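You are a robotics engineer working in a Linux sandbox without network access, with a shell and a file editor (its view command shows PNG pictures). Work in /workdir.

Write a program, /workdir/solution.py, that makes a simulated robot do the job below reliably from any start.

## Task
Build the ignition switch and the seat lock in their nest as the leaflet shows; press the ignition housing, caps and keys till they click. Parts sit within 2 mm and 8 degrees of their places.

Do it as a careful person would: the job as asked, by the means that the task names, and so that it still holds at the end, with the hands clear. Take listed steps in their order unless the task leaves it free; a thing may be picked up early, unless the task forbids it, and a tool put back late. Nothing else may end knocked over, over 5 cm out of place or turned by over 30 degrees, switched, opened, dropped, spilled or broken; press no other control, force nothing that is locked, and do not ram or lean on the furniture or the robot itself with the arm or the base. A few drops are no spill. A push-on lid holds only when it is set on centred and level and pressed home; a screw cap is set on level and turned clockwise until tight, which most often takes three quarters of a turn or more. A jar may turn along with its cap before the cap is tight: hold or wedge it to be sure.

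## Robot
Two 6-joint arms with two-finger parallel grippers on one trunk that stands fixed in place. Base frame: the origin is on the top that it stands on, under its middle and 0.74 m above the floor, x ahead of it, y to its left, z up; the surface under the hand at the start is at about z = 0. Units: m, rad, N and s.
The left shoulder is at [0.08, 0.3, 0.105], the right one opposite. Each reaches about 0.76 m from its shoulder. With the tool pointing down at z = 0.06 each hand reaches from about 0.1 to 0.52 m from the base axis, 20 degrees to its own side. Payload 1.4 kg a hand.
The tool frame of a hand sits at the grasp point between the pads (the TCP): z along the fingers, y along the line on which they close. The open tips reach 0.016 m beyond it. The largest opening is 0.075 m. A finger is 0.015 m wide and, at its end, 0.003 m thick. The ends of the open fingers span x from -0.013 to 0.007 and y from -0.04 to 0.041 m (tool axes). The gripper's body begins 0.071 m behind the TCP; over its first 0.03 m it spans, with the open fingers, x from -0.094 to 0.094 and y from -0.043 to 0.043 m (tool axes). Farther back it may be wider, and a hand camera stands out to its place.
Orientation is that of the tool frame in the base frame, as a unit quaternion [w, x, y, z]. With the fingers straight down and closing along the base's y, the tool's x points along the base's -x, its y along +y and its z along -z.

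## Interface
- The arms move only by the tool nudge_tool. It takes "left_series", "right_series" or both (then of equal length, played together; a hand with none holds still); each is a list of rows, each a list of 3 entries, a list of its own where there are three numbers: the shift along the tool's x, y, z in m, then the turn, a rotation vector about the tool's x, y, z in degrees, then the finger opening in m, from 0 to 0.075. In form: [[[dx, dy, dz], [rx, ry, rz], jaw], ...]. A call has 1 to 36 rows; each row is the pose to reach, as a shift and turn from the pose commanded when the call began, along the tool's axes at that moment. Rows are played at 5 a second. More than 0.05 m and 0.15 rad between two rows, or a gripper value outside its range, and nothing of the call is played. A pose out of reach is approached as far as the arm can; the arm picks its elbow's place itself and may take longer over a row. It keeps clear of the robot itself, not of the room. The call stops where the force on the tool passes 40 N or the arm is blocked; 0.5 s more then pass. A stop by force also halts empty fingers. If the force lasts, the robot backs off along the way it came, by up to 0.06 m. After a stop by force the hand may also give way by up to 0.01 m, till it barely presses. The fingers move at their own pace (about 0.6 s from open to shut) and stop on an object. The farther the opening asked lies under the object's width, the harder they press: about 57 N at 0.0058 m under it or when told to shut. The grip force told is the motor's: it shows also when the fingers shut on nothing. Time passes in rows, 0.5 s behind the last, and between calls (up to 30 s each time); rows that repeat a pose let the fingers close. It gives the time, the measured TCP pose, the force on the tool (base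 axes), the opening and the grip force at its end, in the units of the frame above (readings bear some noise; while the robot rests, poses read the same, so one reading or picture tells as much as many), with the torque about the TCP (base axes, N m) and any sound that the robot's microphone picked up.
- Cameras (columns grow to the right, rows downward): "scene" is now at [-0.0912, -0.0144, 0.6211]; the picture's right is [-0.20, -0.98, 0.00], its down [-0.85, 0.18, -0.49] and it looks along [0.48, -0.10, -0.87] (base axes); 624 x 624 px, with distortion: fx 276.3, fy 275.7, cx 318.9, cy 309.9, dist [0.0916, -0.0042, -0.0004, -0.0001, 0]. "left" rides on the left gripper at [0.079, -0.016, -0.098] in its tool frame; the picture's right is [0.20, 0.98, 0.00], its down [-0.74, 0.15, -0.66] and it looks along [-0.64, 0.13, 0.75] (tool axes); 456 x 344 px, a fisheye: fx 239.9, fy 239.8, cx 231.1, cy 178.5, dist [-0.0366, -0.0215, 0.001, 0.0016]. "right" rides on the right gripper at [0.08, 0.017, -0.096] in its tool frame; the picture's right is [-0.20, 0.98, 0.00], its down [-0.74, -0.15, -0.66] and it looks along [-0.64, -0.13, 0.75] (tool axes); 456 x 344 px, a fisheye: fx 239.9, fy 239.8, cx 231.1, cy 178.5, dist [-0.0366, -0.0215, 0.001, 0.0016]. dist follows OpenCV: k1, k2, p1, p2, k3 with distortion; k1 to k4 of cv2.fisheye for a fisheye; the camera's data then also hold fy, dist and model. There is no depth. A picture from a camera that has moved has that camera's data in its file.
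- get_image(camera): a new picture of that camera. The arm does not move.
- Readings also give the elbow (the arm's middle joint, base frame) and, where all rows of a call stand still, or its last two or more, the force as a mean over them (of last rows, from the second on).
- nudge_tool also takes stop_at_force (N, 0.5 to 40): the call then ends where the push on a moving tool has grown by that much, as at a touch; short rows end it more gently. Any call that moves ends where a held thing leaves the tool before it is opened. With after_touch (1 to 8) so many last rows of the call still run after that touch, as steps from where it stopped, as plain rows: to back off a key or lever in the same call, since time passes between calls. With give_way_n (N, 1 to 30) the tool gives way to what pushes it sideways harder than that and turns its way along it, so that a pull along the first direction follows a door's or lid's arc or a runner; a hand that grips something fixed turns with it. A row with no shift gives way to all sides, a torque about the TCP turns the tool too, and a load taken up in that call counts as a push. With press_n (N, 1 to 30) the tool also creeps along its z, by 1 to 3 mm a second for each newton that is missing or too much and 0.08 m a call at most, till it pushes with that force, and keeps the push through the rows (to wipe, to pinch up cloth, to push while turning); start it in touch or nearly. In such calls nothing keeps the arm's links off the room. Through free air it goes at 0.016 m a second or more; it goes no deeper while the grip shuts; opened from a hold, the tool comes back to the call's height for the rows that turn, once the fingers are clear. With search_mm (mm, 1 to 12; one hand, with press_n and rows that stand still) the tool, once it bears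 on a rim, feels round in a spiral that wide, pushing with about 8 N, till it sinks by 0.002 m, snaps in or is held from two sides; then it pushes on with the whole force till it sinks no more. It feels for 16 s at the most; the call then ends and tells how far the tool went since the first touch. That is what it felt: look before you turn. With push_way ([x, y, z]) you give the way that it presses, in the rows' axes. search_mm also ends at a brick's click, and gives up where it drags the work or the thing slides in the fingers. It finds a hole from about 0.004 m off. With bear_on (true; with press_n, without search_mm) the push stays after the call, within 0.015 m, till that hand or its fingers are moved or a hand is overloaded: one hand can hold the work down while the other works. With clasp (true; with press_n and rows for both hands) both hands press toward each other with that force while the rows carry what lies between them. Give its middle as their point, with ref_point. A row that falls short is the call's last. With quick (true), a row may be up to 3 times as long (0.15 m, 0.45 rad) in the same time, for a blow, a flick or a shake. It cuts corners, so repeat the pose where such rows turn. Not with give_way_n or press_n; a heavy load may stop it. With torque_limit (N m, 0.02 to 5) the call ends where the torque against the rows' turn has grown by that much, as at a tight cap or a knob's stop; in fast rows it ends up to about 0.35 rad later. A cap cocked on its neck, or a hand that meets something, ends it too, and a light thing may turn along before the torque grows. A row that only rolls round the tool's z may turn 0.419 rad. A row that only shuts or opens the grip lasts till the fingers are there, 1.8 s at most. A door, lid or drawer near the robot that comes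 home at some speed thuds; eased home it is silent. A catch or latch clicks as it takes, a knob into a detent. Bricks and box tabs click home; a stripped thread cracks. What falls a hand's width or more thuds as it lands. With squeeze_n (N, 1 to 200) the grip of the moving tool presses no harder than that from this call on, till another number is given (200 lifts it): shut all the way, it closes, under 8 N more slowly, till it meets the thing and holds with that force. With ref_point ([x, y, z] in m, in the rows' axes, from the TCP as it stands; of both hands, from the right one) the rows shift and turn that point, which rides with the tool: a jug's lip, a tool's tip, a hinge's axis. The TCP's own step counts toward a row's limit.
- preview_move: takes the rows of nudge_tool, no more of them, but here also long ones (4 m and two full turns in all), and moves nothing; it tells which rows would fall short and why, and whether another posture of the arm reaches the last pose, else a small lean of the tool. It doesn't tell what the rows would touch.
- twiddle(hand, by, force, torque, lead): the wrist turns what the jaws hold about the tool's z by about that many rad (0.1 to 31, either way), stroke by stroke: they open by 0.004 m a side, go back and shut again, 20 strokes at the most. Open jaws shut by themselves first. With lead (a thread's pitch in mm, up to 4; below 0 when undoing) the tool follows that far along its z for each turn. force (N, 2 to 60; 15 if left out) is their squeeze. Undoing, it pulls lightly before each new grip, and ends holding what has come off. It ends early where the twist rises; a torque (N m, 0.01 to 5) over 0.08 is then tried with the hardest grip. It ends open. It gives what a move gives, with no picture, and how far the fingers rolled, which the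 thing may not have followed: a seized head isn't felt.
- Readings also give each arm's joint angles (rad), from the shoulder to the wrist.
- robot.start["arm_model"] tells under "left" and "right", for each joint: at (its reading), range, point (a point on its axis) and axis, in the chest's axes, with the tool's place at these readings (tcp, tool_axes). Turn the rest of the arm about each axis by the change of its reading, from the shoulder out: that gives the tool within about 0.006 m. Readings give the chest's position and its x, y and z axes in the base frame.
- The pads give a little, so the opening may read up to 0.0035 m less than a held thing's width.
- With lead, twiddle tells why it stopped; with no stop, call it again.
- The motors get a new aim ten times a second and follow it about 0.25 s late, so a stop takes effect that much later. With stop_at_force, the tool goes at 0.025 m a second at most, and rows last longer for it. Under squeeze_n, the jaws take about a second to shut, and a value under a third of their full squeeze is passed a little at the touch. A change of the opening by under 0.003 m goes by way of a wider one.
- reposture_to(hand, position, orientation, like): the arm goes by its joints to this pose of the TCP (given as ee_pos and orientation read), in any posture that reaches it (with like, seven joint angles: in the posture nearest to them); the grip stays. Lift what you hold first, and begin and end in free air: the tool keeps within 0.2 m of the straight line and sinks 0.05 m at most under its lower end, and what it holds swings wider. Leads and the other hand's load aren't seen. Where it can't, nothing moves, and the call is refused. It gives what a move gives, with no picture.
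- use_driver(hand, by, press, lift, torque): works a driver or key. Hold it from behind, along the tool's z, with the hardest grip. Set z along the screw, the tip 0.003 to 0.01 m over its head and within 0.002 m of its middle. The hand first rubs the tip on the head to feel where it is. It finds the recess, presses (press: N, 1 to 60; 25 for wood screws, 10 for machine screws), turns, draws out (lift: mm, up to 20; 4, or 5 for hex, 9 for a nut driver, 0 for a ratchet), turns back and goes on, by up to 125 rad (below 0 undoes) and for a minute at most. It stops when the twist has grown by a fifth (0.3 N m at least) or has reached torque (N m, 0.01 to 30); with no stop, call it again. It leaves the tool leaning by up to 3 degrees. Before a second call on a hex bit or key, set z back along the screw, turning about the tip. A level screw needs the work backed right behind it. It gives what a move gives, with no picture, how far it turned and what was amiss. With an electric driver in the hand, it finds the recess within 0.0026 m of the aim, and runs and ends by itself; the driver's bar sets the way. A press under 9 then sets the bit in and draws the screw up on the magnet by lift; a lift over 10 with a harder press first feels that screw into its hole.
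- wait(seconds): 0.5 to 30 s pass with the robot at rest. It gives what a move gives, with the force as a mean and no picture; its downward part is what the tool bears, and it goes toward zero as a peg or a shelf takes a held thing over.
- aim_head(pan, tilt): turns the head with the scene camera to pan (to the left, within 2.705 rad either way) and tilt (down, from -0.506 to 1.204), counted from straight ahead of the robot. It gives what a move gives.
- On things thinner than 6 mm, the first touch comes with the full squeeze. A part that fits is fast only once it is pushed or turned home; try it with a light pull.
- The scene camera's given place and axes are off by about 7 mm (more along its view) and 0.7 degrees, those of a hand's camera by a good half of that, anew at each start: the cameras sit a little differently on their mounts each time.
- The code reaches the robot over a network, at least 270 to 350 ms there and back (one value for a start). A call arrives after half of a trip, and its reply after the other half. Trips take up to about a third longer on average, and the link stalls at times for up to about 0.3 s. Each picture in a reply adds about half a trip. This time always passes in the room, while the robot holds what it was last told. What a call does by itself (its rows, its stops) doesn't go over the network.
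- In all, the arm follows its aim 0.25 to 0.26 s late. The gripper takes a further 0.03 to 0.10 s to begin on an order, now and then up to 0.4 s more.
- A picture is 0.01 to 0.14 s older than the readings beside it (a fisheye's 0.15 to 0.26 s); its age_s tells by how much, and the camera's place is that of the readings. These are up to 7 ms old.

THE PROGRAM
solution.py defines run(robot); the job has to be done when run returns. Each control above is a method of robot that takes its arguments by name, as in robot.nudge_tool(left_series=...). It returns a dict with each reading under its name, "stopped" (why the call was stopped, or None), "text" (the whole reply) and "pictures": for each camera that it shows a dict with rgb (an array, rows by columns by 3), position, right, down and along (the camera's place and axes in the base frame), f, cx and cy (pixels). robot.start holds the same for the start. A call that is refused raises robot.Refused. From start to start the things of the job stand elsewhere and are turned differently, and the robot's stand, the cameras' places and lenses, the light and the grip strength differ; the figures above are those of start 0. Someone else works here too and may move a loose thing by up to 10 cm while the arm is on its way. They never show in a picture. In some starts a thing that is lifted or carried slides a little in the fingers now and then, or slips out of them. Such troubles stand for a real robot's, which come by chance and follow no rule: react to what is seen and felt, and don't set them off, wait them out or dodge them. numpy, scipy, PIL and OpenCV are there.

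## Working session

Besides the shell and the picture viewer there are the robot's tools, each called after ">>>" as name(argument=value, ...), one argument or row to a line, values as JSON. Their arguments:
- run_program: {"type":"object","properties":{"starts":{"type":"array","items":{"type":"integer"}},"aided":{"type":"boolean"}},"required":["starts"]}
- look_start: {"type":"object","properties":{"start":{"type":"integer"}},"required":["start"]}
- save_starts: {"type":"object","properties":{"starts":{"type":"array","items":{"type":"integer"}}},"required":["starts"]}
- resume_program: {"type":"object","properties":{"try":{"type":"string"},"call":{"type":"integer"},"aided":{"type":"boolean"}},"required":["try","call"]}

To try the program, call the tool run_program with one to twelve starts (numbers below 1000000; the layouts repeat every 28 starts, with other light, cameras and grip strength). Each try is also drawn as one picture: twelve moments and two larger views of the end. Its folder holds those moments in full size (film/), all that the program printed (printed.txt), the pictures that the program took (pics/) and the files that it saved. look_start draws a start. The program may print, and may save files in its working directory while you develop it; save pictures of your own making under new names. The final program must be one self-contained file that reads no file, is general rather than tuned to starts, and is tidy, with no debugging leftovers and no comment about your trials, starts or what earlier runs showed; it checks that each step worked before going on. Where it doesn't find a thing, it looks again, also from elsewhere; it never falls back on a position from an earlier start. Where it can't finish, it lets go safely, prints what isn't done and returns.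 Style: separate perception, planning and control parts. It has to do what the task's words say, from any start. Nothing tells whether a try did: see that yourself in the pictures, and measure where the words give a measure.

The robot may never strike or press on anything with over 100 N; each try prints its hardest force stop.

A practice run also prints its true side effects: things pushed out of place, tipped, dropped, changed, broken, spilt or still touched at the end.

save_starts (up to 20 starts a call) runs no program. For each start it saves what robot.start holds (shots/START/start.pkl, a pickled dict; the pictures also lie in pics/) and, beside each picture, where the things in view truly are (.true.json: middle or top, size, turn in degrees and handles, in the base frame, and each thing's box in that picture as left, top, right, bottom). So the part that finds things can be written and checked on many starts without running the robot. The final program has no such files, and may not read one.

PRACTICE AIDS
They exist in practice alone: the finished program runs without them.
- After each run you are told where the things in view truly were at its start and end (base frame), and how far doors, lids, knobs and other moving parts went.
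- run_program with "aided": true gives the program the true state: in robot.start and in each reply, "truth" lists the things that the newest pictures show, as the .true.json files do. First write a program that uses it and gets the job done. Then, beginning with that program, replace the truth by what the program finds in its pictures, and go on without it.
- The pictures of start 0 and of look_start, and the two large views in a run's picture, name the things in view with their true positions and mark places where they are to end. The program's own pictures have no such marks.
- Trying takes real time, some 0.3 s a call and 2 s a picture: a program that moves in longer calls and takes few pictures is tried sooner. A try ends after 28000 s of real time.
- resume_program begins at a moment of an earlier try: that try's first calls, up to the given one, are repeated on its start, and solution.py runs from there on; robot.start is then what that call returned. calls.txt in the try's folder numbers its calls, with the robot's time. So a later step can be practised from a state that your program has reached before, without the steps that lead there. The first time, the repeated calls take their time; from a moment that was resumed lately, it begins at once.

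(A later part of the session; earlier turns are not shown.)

```bash
cd /workdir; ls; wc -l src/*.py dev/*.py; cat solution.py
```

```text
dev
pics
runs
shots
solution.py
src
start0
   112 src/a_geometry.py
   124 src/b_shapes.py
    88 src/c_models.py
   239 src/d_vision.py
   205 src/e_kinematics.py
   155 src/g_control.py
     7 dev/a1.py
    30 dev/ba.py
    38 dev/cam.py
   110 dev/core0.py
    11 dev/feas.py
    92 dev/geom.py
    25 dev/k0.py
    17 dev/k4.py
    20 dev/kin1.py
    52 dev/kin2.py
    16 dev/kin3.py
    16 dev/lay.py
    72 dev/lib.py
     6 dev/mods.py
    68 dev/nestba.py
    32 dev/nestfit.py
    15 dev/plot.py
    23 dev/rec.py
     8 dev/show.py
    12 dev/t1.py
    21 dev/t2.py
    42 dev/t3.py
    10 dev/t4.py
    46 dev/t5.py
    33 dev/t6.py
    18 dev/t7.py
     8 dev/t8.py
    16 dev/v1.py
    11 dev/v2.py
    15 dev/v3.py
   142 dev/x.py
  1955 total
import sys; sys.path.insert(0,'/workdir/dev')
from x import *
def run(robot):
    robot,rig,parts=setup(robot)
    L,R=rig.arms['left'],rig.arms['right']
    park(L); calibrate(rig,R); park(R); calibrate(rig,L); done=[]
    for i,(kind,home,rim) in enumerate(STEPS):
        save_state(rig,'s%d.pkl'%i,parts=parts)
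        opts=[(choose(rig,kind,p,home),j) for j,(k,p) in enumerate(parts) if k==kind]; opts=[o for o in opts if o[0]]
        if not opts: print('no plan',kind); return
        (c,arm,g,h),j=min(opts,key=lambda o:o[0][0]); pose=parts.pop(j)[1]; print('==',kind,arm.hand,c)
        r=pick(rig,arm,kind,pose,g)
        if not isinstance(r,tuple):
            c,arm,g,h=choose(rig,kind,r,home); r=pick(rig,arm,kind,r,g)
        v,held=r; held=over(rig,arm,kind,held,h,rim,done); print(' over',where(arm,held,h)); save_state(rig,'o%d.pkl'%i,parts=parts,held=held,h=h,hand=arm.hand)
        r=press(arm,held,h,2,press_n=12,search_mm=4)
        check(rig,arm,kind,h)
        if kind not in('barrel',): r=press(arm,held,h,15,press_n=25); check(rig,arm,kind,h)
        r=arm.relax(); print(' relax',where(arm,held,h),arm.force,r['clock']); arm.set_jaw((WID[kind]+12)*MM); print(' open',where(arm,held,h),arm.force); arm.rise(.045,12*MM); check(rig,arm,kind,h)
        done.append(Body(SHAPES[kind],h))
```

```bash
cd /workdir; cat src/a_geometry.py src/b_shapes.py src/c_models.py
```

```text
"""Builds the scooter's ignition switch and seat lock in their nest.

Lengths are in metres (the drawings of the parts in millimetres), angles in radians.
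A pose is a 4 x 4 matrix.  The world frame is that of the nest: its origin lies on the
table under the nest's middle, x points away from the robot and z up.
"""
from collections import namedtuple
from itertools import product

import cv2
import numpy as np
from scipy.spatial.transform import Rotation

MM = 1e-3
DEG = np.pi / 180
X, Y, Z = np.eye(3)
HANDS = ("left", "right")


# ======================================================================== geometry

def skew(v):
    return np.array([[0, -v[2], v[1]], [v[2], 0, -v[0]], [-v[1], v[0], 0]])


def rotation(vector):
    return cv2.Rodrigues(np.asarray(vector, float))[0]


def rotvec(matrix):
    return cv2.Rodrigues(np.ascontiguousarray(matrix))[0].ravel()


def rotated(vectors, axis, angles):
    angles = np.asarray(angles)[..., None]
    along = (vectors @ axis)[..., None] * axis
    return along + (vectors - along) * np.cos(angles) + np.cross(axis, vectors) * np.sin(angles)


def angle_about(axis, a, b):
    return np.arctan2(np.cross(a, b) @ axis, (a * b).sum(-1) - (a @ axis) * (b @ axis))


def frame(axes=np.eye(3), origin=(0, 0, 0)):
    pose = np.eye(4)
    pose[:3, :3], pose[:3, 3] = axes, origin
    return pose


def shift(x=0.0, y=0.0, z=0.0):
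    return frame(origin=(x, y, z))


def turn(axis, angle):
    return frame(rotation(axis * angle))


def twist(step):
    """The pose for three shifts and a rotation vector."""
    return frame(rotation(step[3:]), step[:3])


def twist_about(pose, step):
    """The pose shifted, and turned about its own origin, along the outer frame's axes."""
    return frame(rotation(step[3:]) @ pose[:3, :3], pose[:3, 3] + step[:3])


def untwist(pose):
    return np.concatenate([pose[:3, 3], rotvec(pose[:3, :3])])


def inverse(pose):
    return frame(pose[:3, :3].T, -pose[:3, :3].T @ pose[:3, 3])


def adjoint(pose):
    """Carries a small twist from a frame's own axes into those that it is given in."""
    matrix = np.zeros((6, 6))
    matrix[:3, :3] = matrix[3:, 3:] = pose[:3, :3]
    matrix[:3, 3:] = skew(pose[:3, 3]) @ pose[:3, :3]
    return matrix


def between(start, end, length, angle):
    """Poses along the straight way to the end, no farther apart than the length and the angle."""
    way = np.concatenate([end[:3, 3] - start[:3, 3], rotvec(end[:3, :3] @ start[:3, :3].T)])
    count = int(max(np.linalg.norm(way[:3]) / length, np.linalg.norm(way[3:]) / angle)) + 1
    return [twist_about(start, way * i / count) for i in range(1, count)] + [end]


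def apply(pose, points):
    return points @ pose[:3, :3].T + pose[:3, 3]


def unit(vectors):
    return vectors / (np.linalg.norm(vectors, axis=-1, keepdims=True) + 1e-12)


def heading(vector):
    return np.arctan2(vector[1], vector[0])


def wrap(angle, period=2 * np.pi):
    return (angle + period / 2) % period - period / 2


def flat_distance(a, b):
    return np.hypot(a[0, 3] - b[0, 3], a[1, 3] - b[1, 3])


def tilt_of(pose):
    return np.arccos(np.clip(pose[2, 2], -1, 1))


# ======================================================================== perception: solid models

# Brightness and warmth of a material against the mat: on its sides, and facing up.
Paint = namedtuple("Paint", "side up")


class Cone:
    """An upright cone frustum or cylinder; with cut, a hole of that form."""

    def __init__(self, paint, z0, z1, r0, r1=None, x=0, y=0, cut=False):
        r1 = r0 if r1 is None else r1
        self.paint, self.cut = paint, cut
        self.middle = np.array([x, y]) * MM
        self.ends = (z0 * MM, z1 * MM)
        self.slope = (r1 - r0) / (z1 - z0)
        self.radius = (r0 - self.slope * z0) * MM
        scale = 1 / np.hypot(1, self.slope)
        self.faces = [[0, 0, -self.slope * scale, scale, *self.middle], [0, 0, -1, 0, 0, 0], [0, 0, 1, 0, 0, 0]]
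        around = np.arange(12) * np.pi / 6
        self.corners = MM * np.array([[x + r * np.cos(a), y + r * np.sin(a), z]
                                      for r, z in ((r0, z0), (r1, z1)) for a in around])

    def span(self, eye, rays):
        """Where the rays enter and leave, and through which faces."""
        dx, dy, dz = rays
        ox, oy = (float(v) for v in eye[:2] - self.middle)
        radius, growth = float(self.radius + self.slope * eye[2]), self.slope * dz
        a = dx * dx + dy * dy - growth * growth + 1e-9
        mid = (radius * growth - ox * dx - oy * dy) / a
        square = mid * mid - (ox * ox + oy * oy - radius * radius) / a
        half = np.sqrt(np.abs(square))
        enter, leave = mid - half, np.where(square > 0, mid + half, -1)
        if self.slope:
            steep, widening = a < 0, growth > 0
            enter, leave = (np.where(steep, np.where(widening, mid + half, -9), enter),
                            np.where(steep, np.where(widening, 9, mid - half), leave))
        low, high = (float(z - eye[2]) / dz for z in self.ends)
        first, last = np.minimum(low, high), np.maximum(low, high)
        down = (dz < 0).view(np.int8)
        return (np.maximum(enter, first), np.minimum(leave, last),
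                (first > enter) * (1 + down), (last < leave) * (2 - down))


class Wedge:
    """The solid between two level rectangles, each (z, least x, most x, least y, most y)."""

    def __init__(self, paint, low, high, cut=False):
        self.paint, self.cut = paint, cut
        low, high = np.array(low) * MM, np.array(high) * MM
        slope = (high - low) / (high[0] - low[0])
        planes = [[0, 0, -1, -low[0]], [0, 0, 1, high[0]]]
        for k, (axis, sign) in enumerate(product((X, Y), (-1, 1)), 1):
            planes.append(sign * np.append(axis - slope[k] * Z, low[k] - slope[k] * low[0]))
        self.planes = np.array(planes)
        self.faces = [[*unit(plane[:3]), 0, 0, 0] for plane in self.planes]
        self.corners = np.array([[x, y, s[0]] for s in (low, high) for x in s[1:3] for y in s[3:5]])

    def span(self, eye, rays):
        speed = self.planes[:, :3].astype(np.float32) @ rays + 1e-12
        reach = (self.planes[:, 3] - self.planes[:, :3] @ eye).astype(np.float32)[:, None] / speed
        enter, leave = np.where(speed < 0, reach, -9), np.where(speed > 0, reach, 9)
        faces = (leave.argmin(0) if self.cut else enter.argmax(0)).astype(np.int8)
        return enter.max(0), leave.min(0), faces, faces


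def block(paint, z0, z1, half_x, half_y, x=0, y=0, cut=False):
    sides = (x - half_x, x + half_x, y - half_y, y + half_y)
    return Wedge(paint, (z0, *sides), (z1, *sides), cut)


class Shape:
    """A union of solids, less those that are cuts."""

    def __init__(self, solids):
        self.solids = solids
        self.cut = np.array([s.cut for s in solids])
        self.first_face = np.cumsum([0] + [len(s.faces) for s in solids])
        self.faces = np.array([f for s in solids for f in s.faces], np.float32)
        self.faces[:, :4] *= np.array([1 - 2 * s.cut for s in solids for _ in s.faces])[:, None]
        self.paints = np.array([s.paint for s in solids for _ in s.faces], np.float32)
        self.corners = np.vstack([s.corners for s in solids if not s.cut])
        self.low, self.high = self.corners.min(0), self.corners.max(0)
        self.middle = (self.low + self.high) / 2
        self.bounds = Wedge(None, *([z / MM, *np.c_[self.low, self.high][:2].ravel() / MM * 1.05]
                                    for z in (self.low[2], self.high[2])))

    def cast(self, eye, rays):
        """For rays (3 x n) from the eye: the distance to the first face, and its number or -1."""
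        depth, face = np.full(rays.shape[1], 9, np.float32), np.full(rays.shape[1], -1)
        enter, leave = self.bounds.span(eye, rays)[:2]
        near = np.flatnonzero(enter < leave)
        rays = np.ascontiguousarray(rays[:, near])
        enter, leave, face_in, face_out = (np.array(v) for v in zip(*(s.span(eye, rays) for s in self.solids)))
        cut = self.cut[:, None]
        hits = np.where(cut, leave, enter)
        behind = hits[:, None] + np.float32(2e-6)
        inside = (behind > enter) & (behind < leave)
        real = (enter < leave) & (hits > 0) & inside[:, ~self.cut].any(1) & ~inside[:, self.cut].any(1)
        solid, ray = np.where(real, hits, 9).argmin(0), np.arange(len(near))
        met = real[solid, ray]
        depth[near[met]] = hits[solid, ray][met]
        face[near[met]] = (self.first_face[solid] + np.where(cut, face_out, face_in)[solid, ray])[met]
        return depth, face

    def render(self, pose, eye, rays):
        """Depth, face numbers and expected tones along a grid of rays, all given in the world."""
        eye = apply(inverse(pose), eye)
        local = pose[:3, :3].T.astype(np.float32) @ rays.reshape(-1, 3).T + 1e-9
        depth, face = self.cast(eye, local)
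        met = np.flatnonzero(face >= 0)
        faces, ray = self.faces[face[met]], local[:, met].T
        normal = faces[:, :3].copy()
        normal[:, :2] += faces[:, 3:4] * unit(eye[:2] + ray[:, :2] * depth[met, None] - faces[:, 4:])
        mirrored = ray - 2 * (ray * normal).sum(1, keepdims=True) * normal
        sky = np.clip(0.5 + 1.5 * mirrored @ pose[2, :3], 0, 1)[:, None]
        tones = np.zeros((len(face), 2), np.float32)
        tones[met] = self.paints[face[met], 0] * (1 - sky) + self.paints[face[met], 1] * sky
        grid = rays.shape[:-1]
        return depth.reshape(grid), face.reshape(grid), tones.reshape(*grid, 2)


Body = namedtuple("Body", "shape pose")

BLACK = Paint((-0.21, 0.0), (-0.23, 0.0))
HOLLOW = Paint((-0.24, -0.04), (-0.27, -0.05))
FINGER = Paint((-0.38, 0.0), (-0.41, 0.07))
SLATE = Paint((-0.23, 0.0), (-0.15, 0.09))
CREAM = Paint((0.03, 0.34), (0.41, 0.83))
POCKET = Paint((0.0, 0.3), (-0.13, 0.12))
LABEL = Paint((0.13, 0.44), (0.14, 0.51))
SLOT = Paint((-0.04, 0.22), (0.01, 0.29))
STEEL = Paint((0.0, 0.1), (0.2, 0.35))
ZINC = Paint((0.0, 0.04), (0.1, 0.19))
BORE = Paint((-0.15, 0.0), (-0.2, -0.03))
GLINT = Paint((-0.08, 0.05), (0.28, 0.3))
CHROME = Paint((-0.06, 0.0), (0.02, 0.25))
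GREASED = Paint((-0.17, 0.0), (-0.05, 0.34))
BLUE = Paint((-0.15, -0.44), (-0.08, -0.2))


def finger_shape(opening):
    """Both fingers in the tool's frame."""
    # z, the back and the front along x, the inner and the outer face along y
    sections = [(-66, -50, 7.4, 3.1, 24), (-47.3, -47.2, 7.4, 3.1, 21.9), (-7, -23.7, 7, 0.3, 6.4), (16, -4.7, 7, 0, 3)]
    solids = []
    for side in (1, -1):
        levels = [(z, back, front, *sorted(side * (opening / MM / 2 + y) for y in faces))
                  for z, back, front, *faces in sections]
        solids += [Wedge(FINGER, a, b) for a, b in zip(levels, levels[1:])]
    return Shape(solids)


def nest_shape():
    return Shape([
        block(SLATE, 0, 6.1, 42.2, 88.2), block(CREAM, 6.1, 12, 30, 70),
        block(LABEL, 6.1, 6.25, 4.9, 23.4, x=-36.1, y=32), block(LABEL, 6.1, 6.25, 4.9, 17.2, x=-36.1, y=-42),
        Cone(POCKET, 6.8, 12.01, 15.5, y=32, cut=True), block(POCKET, 6.8, 12.01, 12.3, 6.6, x=-12.3, y=32, cut=True),
        Cone(POCKET, 6.8, 12.01, 11.5, y=-42, cut=True), block(POCKET, 6.8, 12.01, 8.8, 4.6, x=8.8, y=-42, cut=True),
        Cone(STEEL, 12, 29.7, 2.3, y=10), Cone(STEEL, 12, 29.7, 2.3, y=54)])


def rack_solids(height):
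    return [block(SLATE, 0, 3, 17.2, 53.1), block(CREAM, 3, height, 17.1, 38.2)]


def bevelled(paint, edge, z0, z1, radius, bevel):
    """A cylinder whose upper edge is broken."""
    return [Cone(paint, z0, z1 - bevel, radius), Cone(edge, z1 - bevel, z1 - 0.02, radius, radius - bevel),
            Cone(paint, z1 - 1, z1, radius - bevel - 0.02)]


def housing_solids(radius, shoulder, neck):
    return bevelled(ZINC, GLINT, 0, shoulder, radius, 0.8) + bevelled(ZINC, GLINT, shoulder, 29, neck, 0.7) + [
        Cone(BORE, 2, 29, 7, cut=True), Cone(GLINT, 27.5, 29.01, 7, 7.75, cut=True)]


def ear_solids(z0, z1, reach, radius, hole):
    return [block(ZINC, z0, z1 - 0.01, radius, reach)] + [
        solid for y in (-reach, reach)
        for solid in (Cone(ZINC, z0, z1, radius, y=y), Cone(HOLLOW, z0 - 0.1, z1 + 0.1, hole, y=y, cut=True))]


def cap_solids(paint, edge, radius, height, hole):
    return bevelled(paint, edge, 0, height, radius, 0.9) + [
        Cone(HOLLOW, -0.1, height - 3, radius - 2.6, cut=True), Cone(paint, height - 3.1, height, hole, cut=True),
        Cone(edge, height - 0.5, height + 0.01, hole, hole + 0.5, cut=True)]


def key_solids():
    bow = [(z, -half, half, -3, 3) for z, half in ((29.5, 8), (32.5, 11.8), (48, 11.8), (51, 8.5))]
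    return [Wedge(BLACK, a, b) for a, b in zip(bow, bow[1:])] + [
        block(STEEL, 4, 29.5, 3.5, 1), Wedge(STEEL, (0, -0.8, 0.8, -1, 1), (4, -3.5, 3.5, -1, 1))]


# Each part stands on z = 0 round its own z axis, and is turned as it is to sit in the nest.
SHAPES = {
    "nest": nest_shape(),
    "key holder": Shape(rack_solids(33.2) + [block(POCKET, 6, 34, 4.3, 1.3, y=y, cut=True) for y in (-21, 21)]),
    "barrel stand": Shape(rack_solids(18.6) + [Cone(POCKET, 3, 19, 6.9, y=y, cut=True) for y in (-21, 21)]),
    "contact block": Shape([Cone(BLACK, 0, 14, 15), block(BLACK, 0, 14.05, 12, 6, x=-12),
                            Cone(CREAM, 14, 19, 10), block(SLOT, 15.5, 20, 2.2, 4.3, cut=True)]),
    "ignition housing": Shape(housing_solids(14.05, 22, 10.7) + ear_solids(0, 5, 22, 7.3, 3.35)),
    "seat housing": Shape(housing_solids(11, 23, 9.25) + ear_solids(9.4, 11.9, 15.4, 5.35, 2.6)
                          + [block(ZINC, 0, 12.2, 4.5, 4, x=12.5)]),
    "barrel": Shape([block(GREASED, 0, 3, 1.5, 4), Cone(GREASED, 3, 29.4, 6.2), Cone(BLUE, 29.4, 32.4, 7.5),
                     Cone(GREASED, 32.4, 34, 6.7), block(HOLLOW, 28, 35, 4, 1.27, cut=True)]),
    "black cap": Shape(cap_solids(BLACK, BLACK, 14.1, 16, 5.85)),
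    "silver cap": Shape(cap_solids(CHROME, GLINT, 12.1, 15, 5.45)),
    "key": Shape(key_solids()),
}
```

```bash
cd /workdir; cat src/d_vision.py
```

```text
# ======================================================================== perception: pictures

def blur(image, sigma):
    return cv2.GaussianBlur(image, (0, 0), sigma).reshape(image.shape)


def sample(image, pixels):
    return cv2.remap(image, pixels.astype(np.float32), None, cv2.INTER_LINEAR)


class View:
    """One picture: its lens, its camera's pose, and its colours as tones against the mat."""

    GLARE = 1.8         # highlights are cut off at this multiple of the mat's colour
    HAND_ROWS = 262     # the gripper's body fills a hand camera's picture below this row

    def __init__(self, picture):
        u, _, vt = np.linalg.svd(np.array([picture["right"], picture["down"], picture["along"]]).T)
        self.pose = frame(u @ vt, picture["position"])
        self.focal = np.array([picture["f"], picture["fy"]])
        self.centre = np.array([picture["cx"], picture["cy"]])
        self.rgb = np.asarray(picture["rgb"], np.float32)
        self.valid = np.ones(self.rgb.shape[:2], np.float32)
        k, angle = picture["dist"], np.linspace(0, 1.15, 600)
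        if picture["model"] == "fisheye":
            radius = angle * np.polyval([k[3], k[2], k[1], k[0], 1], angle ** 2)
            self.valid[self.rgb.max(2) < 3] = 0
            self.valid[self.HAND_ROWS:] = 0
        else:
            angle = angle[angle < 1.0]
            radius = np.tan(angle) * np.polyval([k[4], k[1], k[0], 1], np.tan(angle) ** 2)
        self.lens = angle, radius
        self.fingers = []
        self.tones = self._tones()

    def _tones(self):
        colours = self.rgb[::4, ::4][self.valid[::4, ::4] > 0]
        blueness = (colours[:, 2] - colours[:, 0]) / (colours.sum(1) + 60)
        mat = np.median(colours[blueness > np.percentile(blueness, 95) - 0.03], axis=0)
        light = np.minimum(self.rgb / mat, self.GLARE) ** 2
        return np.dstack([(light.mean(2) - 1) / 2, light[..., 0] - light[..., 2]]).astype(np.float32)

    @property
    def eye(self):
        return self.pose[:3, 3]

    def pixels(self, points):
        seen = apply(inverse(self.pose), points)
        off_axis = np.hypot(seen[..., 0], seen[..., 1]) + 1e-12
        radius = np.interp(np.arctan2(off_axis, seen[..., 2]), *self.lens, right=3)
        return seen[..., :2] * (radius / off_axis)[..., None] * self.focal + self.centre

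    def rays(self, pixels):
        flat = (pixels - self.centre) / self.focal
        radius = np.hypot(flat[..., 0], flat[..., 1]) + 1e-12
        angle = np.interp(radius, *self.lens[::-1])
        seen = np.concatenate([flat * (np.sin(angle) / radius)[..., None], np.cos(angle)[..., None]], -1)
        return seen @ self.pose[:3, :3].T

    def on_level(self, pixels, height):
        rays = self.rays(pixels)
        return self.eye + rays * (height - self.eye[2]) / np.minimum(rays[..., 2:], -1e-3)

    def size_of(self, body):
        """How many pixels across the body appears."""
        return np.ptp(self.pixels(apply(body.pose, body.shape.corners)), axis=0).max()

    def shows(self, point, border=0):
        u, v = self.pixels(point)
        rows, columns = self.valid.shape
        return border <= u < columns - border and border <= v < rows - border and self.valid[int(v), int(u)] > 0


class Patch:
    """The part of a view round some points, on a grid of the given step."""

    def __init__(self, view, points, margin, step, hiding=(), depth=9):
        pixels = view.pixels(points)
        size = np.array(view.valid.shape[::-1])
        self.low = np.clip(pixels.min(0) - margin, -20, size - 10)
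        self.step, self.view = step, view
        high = np.clip(pixels.max(0) + margin, self.low + 12 * step, size + 20)
        self.grid = np.dstack(np.meshgrid(*(np.arange(a, b, step) for a, b in zip(self.low, high))))
        self.rays = view.rays(self.grid).astype(np.float32)
        self.tones = sample(blur(view.tones, 0.45 * step) if step > 1.2 else view.tones, self.grid)
        valid = sample(view.valid, self.grid) > 0.99
        for body in hiding:
            valid &= body.shape.render(body.pose, view.eye, self.rays)[0] >= depth
        self.valid = cv2.erode(valid.astype(np.float32), np.ones((2 * int(np.ceil(2 / step)) + 1,) * 2))

    def detail(self, image, sigma):
        """The image less its surroundings, judged from the valid pixels alone."""
        valid = self.valid[..., None]
        return (image - blur(image * valid, sigma) / (blur(valid, sigma) + 1e-3)) * valid


Match = namedtuple("Match", "score pose")


def best_match(view, shape, poses, reach, hiding=(), across=28):
    """Slides a rendering of each pose over the view by up to reach pixels; the best one.

    The score is 1 for a perfect likeness.  The pose is moved sideways as seen from the camera.
    """
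    points = np.vstack([apply(pose, shape.corners) for pose in poses])
    step = max(0.8, view.size_of(Body(shape, poses[0])) / across)
    model = Patch(view, points, 5 * step, step)
    model.valid[:] = 1
    slack = int(np.ceil(reach / step))
    seen = Patch(view, points, (5 + slack) * step, step, hiding)
    actual = seen.detail(blur(seen.tones, 0.6), 4)
    if any(a < m for a, m in zip(actual.shape, model.tones.shape)):
        return Match(-1, poses[0])
    power = (actual ** 2).sum(2)
    best = Match(-1, poses[0])
    for pose in poses:
        _, face, tones = shape.render(pose, view.eye, model.rays)
        support = cv2.dilate((face >= 0).astype(np.float32), np.ones((5, 5)))
        expected = model.detail(blur(tones, np.hypot(0.6, 0.8 / step)), 4) * support[..., None]
        energy = (expected ** 2).sum(2)
        shared, found, visible = (cv2.matchTemplate(a, b, cv2.TM_CCORR)
                                  for a, b in ((actual, expected), (power, support), (seen.valid, energy)))
        score = 2 * shared / (found + visible + 0.2 * (energy.sum() - visible) + 1e-6)
        _, top, _, where = cv2.minMaxLoc(score)
        if top > best.score:
            middle = apply(pose, shape.middle)
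            ray = view.rays(view.pixels(middle) + seen.low - model.low + np.array(where) * step)
            moved = view.eye + ray * np.linalg.norm(middle - view.eye) - middle
            best = Match(top, frame(origin=moved) @ pose)
    return best


Fit = namedtuple("Fit", "pose information likeness visible")


class Fitter:
    """Fits a shape's pose to a patch, in front of known bodies; each face's tone may differ from its paint."""

    SHARPNESS = 0.8         # blur of the lens, in pixels
    SURROUND = 3.0          # tones are compared with their surroundings over so many grid steps
    PAINT_SPREAD = 0.2
    SHEEN = 0.4             # how much a tone may vary across its face, against the paint's spread
    NOISE = 0.02
    CORRELATION = 12        # so many neighbouring pixels count as one reading

    def __init__(self, patch, backdrop=()):
        self.patch = patch
        self.sigma = np.hypot(0.6, self.SHARPNESS / patch.step)
        self.actual = patch.detail(blur(patch.tones, 0.6), self.SURROUND)
        along_u, along_v = np.gradient(patch.rays, axis=1), np.gradient(patch.rays, axis=0)
        area = (np.cross(along_u, along_v) * patch.rays).sum(2, keepdims=True) + 1e-12
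        self.dual = np.cross(along_v, patch.rays) / area, np.cross(patch.rays, along_u) / area
        size = patch.valid.shape
        self.far_depth, self.far_face = np.full(size, 9, np.float32), np.full(size, -1)
        self.far_tones = np.zeros((*size, 2), np.float32)
        for number, body in enumerate(backdrop, 1):
            depth, face, tones = body.shape.render(body.pose, patch.view.eye, patch.rays)
            nearer = depth < self.far_depth
            self.far_depth[nearer], self.far_tones[nearer] = depth[nearer], tones[nearer]
            self.far_face[nearer] = face[nearer] + 200 * number

    def _layers(self, face):
        """For each face that matters its mask, and for the larger ones two ramps across it."""
        counts = np.bincount(face[self.used] + 1, minlength=2)[1:]
        self.faces = np.argsort(-counts)[:min(30, max(1, (counts >= 3).sum()))]
        masks = (face[..., None] == self.faces).astype(np.float32)
        layers, large = [masks], masks[..., :max(1, min(12, (counts >= 30).sum()))]
        for ramp in np.indices(face.shape, np.float32)[..., None]:
            area = large.sum((0, 1)) + 1e-6
            ramp = (ramp - (ramp * large).sum((0, 1)) / area) * large
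            layers.append(ramp * self.SHEEN / np.sqrt((ramp ** 2).sum((0, 1)) / area + 1))
        return np.dstack(layers)

    def explain(self, shape, pose):
        """Renders the shape and chooses the faces' tones; keeps what the pose step needs."""
        patch = self.patch
        depth, face, tones = shape.render(pose, patch.view.eye, patch.rays)
        self.body = (face >= 0) & (depth < self.far_depth + 0.3 * MM)
        self.depth = np.where(self.body, depth, 9).astype(np.float32)
        self.used = cv2.dilate(self.body.astype(np.float32), np.ones((5, 5))) * patch.valid > 0
        tones = np.where(self.body[..., None], tones, self.far_tones)
        layers = blur(np.dstack([tones, self._layers(np.where(self.body, face, self.far_face))]), self.sigma)
        detail = patch.detail(layers, self.SURROUND)[self.used]
        actual, self.basis = self.actual[self.used], detail[:, 2:]
        stiffness = np.eye(self.basis.shape[1]) * self.CORRELATION * (self.NOISE / self.PAINT_SPREAD) ** 2
        self.weight = np.ones(len(actual), np.float32)
        for _ in range(2):
            self.inverse = np.linalg.inv((self.basis.T * self.weight) @ self.basis + stiffness)
            self.repaint = self.inverse @ ((self.basis.T * self.weight) @ (actual - detail[:, :2]))
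            self.residual = actual - detail[:, :2] - self.basis @ self.repaint
            error = (self.residual ** 2).sum(1)
            self.noise = np.median(np.append(error, 0)) + self.NOISE ** 2 / 4
            self.weight = 1 / (1 + error / (9 * self.noise))
        self.image = (layers[..., :2] + layers[..., 2:] @ self.repaint).astype(np.float32)
        behind = self.far_tones + (self.far_face[..., None] == self.faces) @ self.repaint[:len(self.faces)]
        self.behind = blur(behind.astype(np.float32), self.sigma)
        self.likeness = 1 - error.sum() / ((actual ** 2).sum() + 1e-6)

    def slopes(self, pose):
        """How the used pixels change with a twist of the pose in its own axes."""
        patch = self.patch
        depth = cv2.erode(self.depth, np.ones((5, 5)))[..., None]
        free = 1 - blur(self.body.astype(np.float32), self.sigma)[..., None]
        pull = sum((np.gradient(self.image, axis=axis) - free * np.gradient(self.behind, axis=axis))[..., None]
                   * (dual / depth)[:, :, None] for axis, dual in zip((1, 0), self.dual)) @ pose[:3, :3]
        points = apply(inverse(pose), patch.view.eye + patch.rays * np.minimum(depth, 1))
        slopes = -np.concatenate([pull, np.cross(points[:, :, None], pull)], -1)
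        slopes = slopes.reshape(*depth.shape[:2], 12).astype(np.float32)
        return patch.detail(slopes, self.SURROUND)[self.used].reshape(-1, 2, 6)

    def normal_equations(self, slopes):
        matrix, vector = 0, 0
        for channel in range(2):
            weighted = slopes[:, channel].T.astype(float) * self.weight
            coupling = weighted @ self.basis
            matrix += weighted @ slopes[:, channel] - coupling @ self.inverse @ coupling.T
            vector += weighted @ self.residual[:, channel]
        scale = 1 / (self.noise * self.CORRELATION)
        return matrix * scale, vector * scale


def fit_pose(view, shape, pose, spread, hiding=(), backdrop=(), start=None, across=(30, 70), rounds=4):
    """Refines a pose that is known to within spread (six numbers, or a covariance, in its own axes)."""
    prior = np.linalg.inv(spread if np.ndim(spread) == 2 else np.diag(np.square(spread)))
    found = pose if start is None else start
    for size in across:
        step = max(0.6, view.size_of(Body(shape, found)) / size)
        fitter = Fitter(Patch(view, apply(found, shape.corners), 7 * step, step, hiding), backdrop)
        for _ in range(rounds):
            fitter.explain(shape, found)
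            matrix, vector = fitter.normal_equations(fitter.slopes(found))
            change = np.linalg.solve(matrix + prior, vector - prior @ untwist(inverse(pose) @ found))
            found = found @ twist(change)
            if change @ (matrix + prior) @ change < 0.5:
                break
    visible = (fitter.body * fitter.patch.valid).sum() / (fitter.body.sum() + 1)
    return Fit(found, matrix, fitter.likeness, visible)
```

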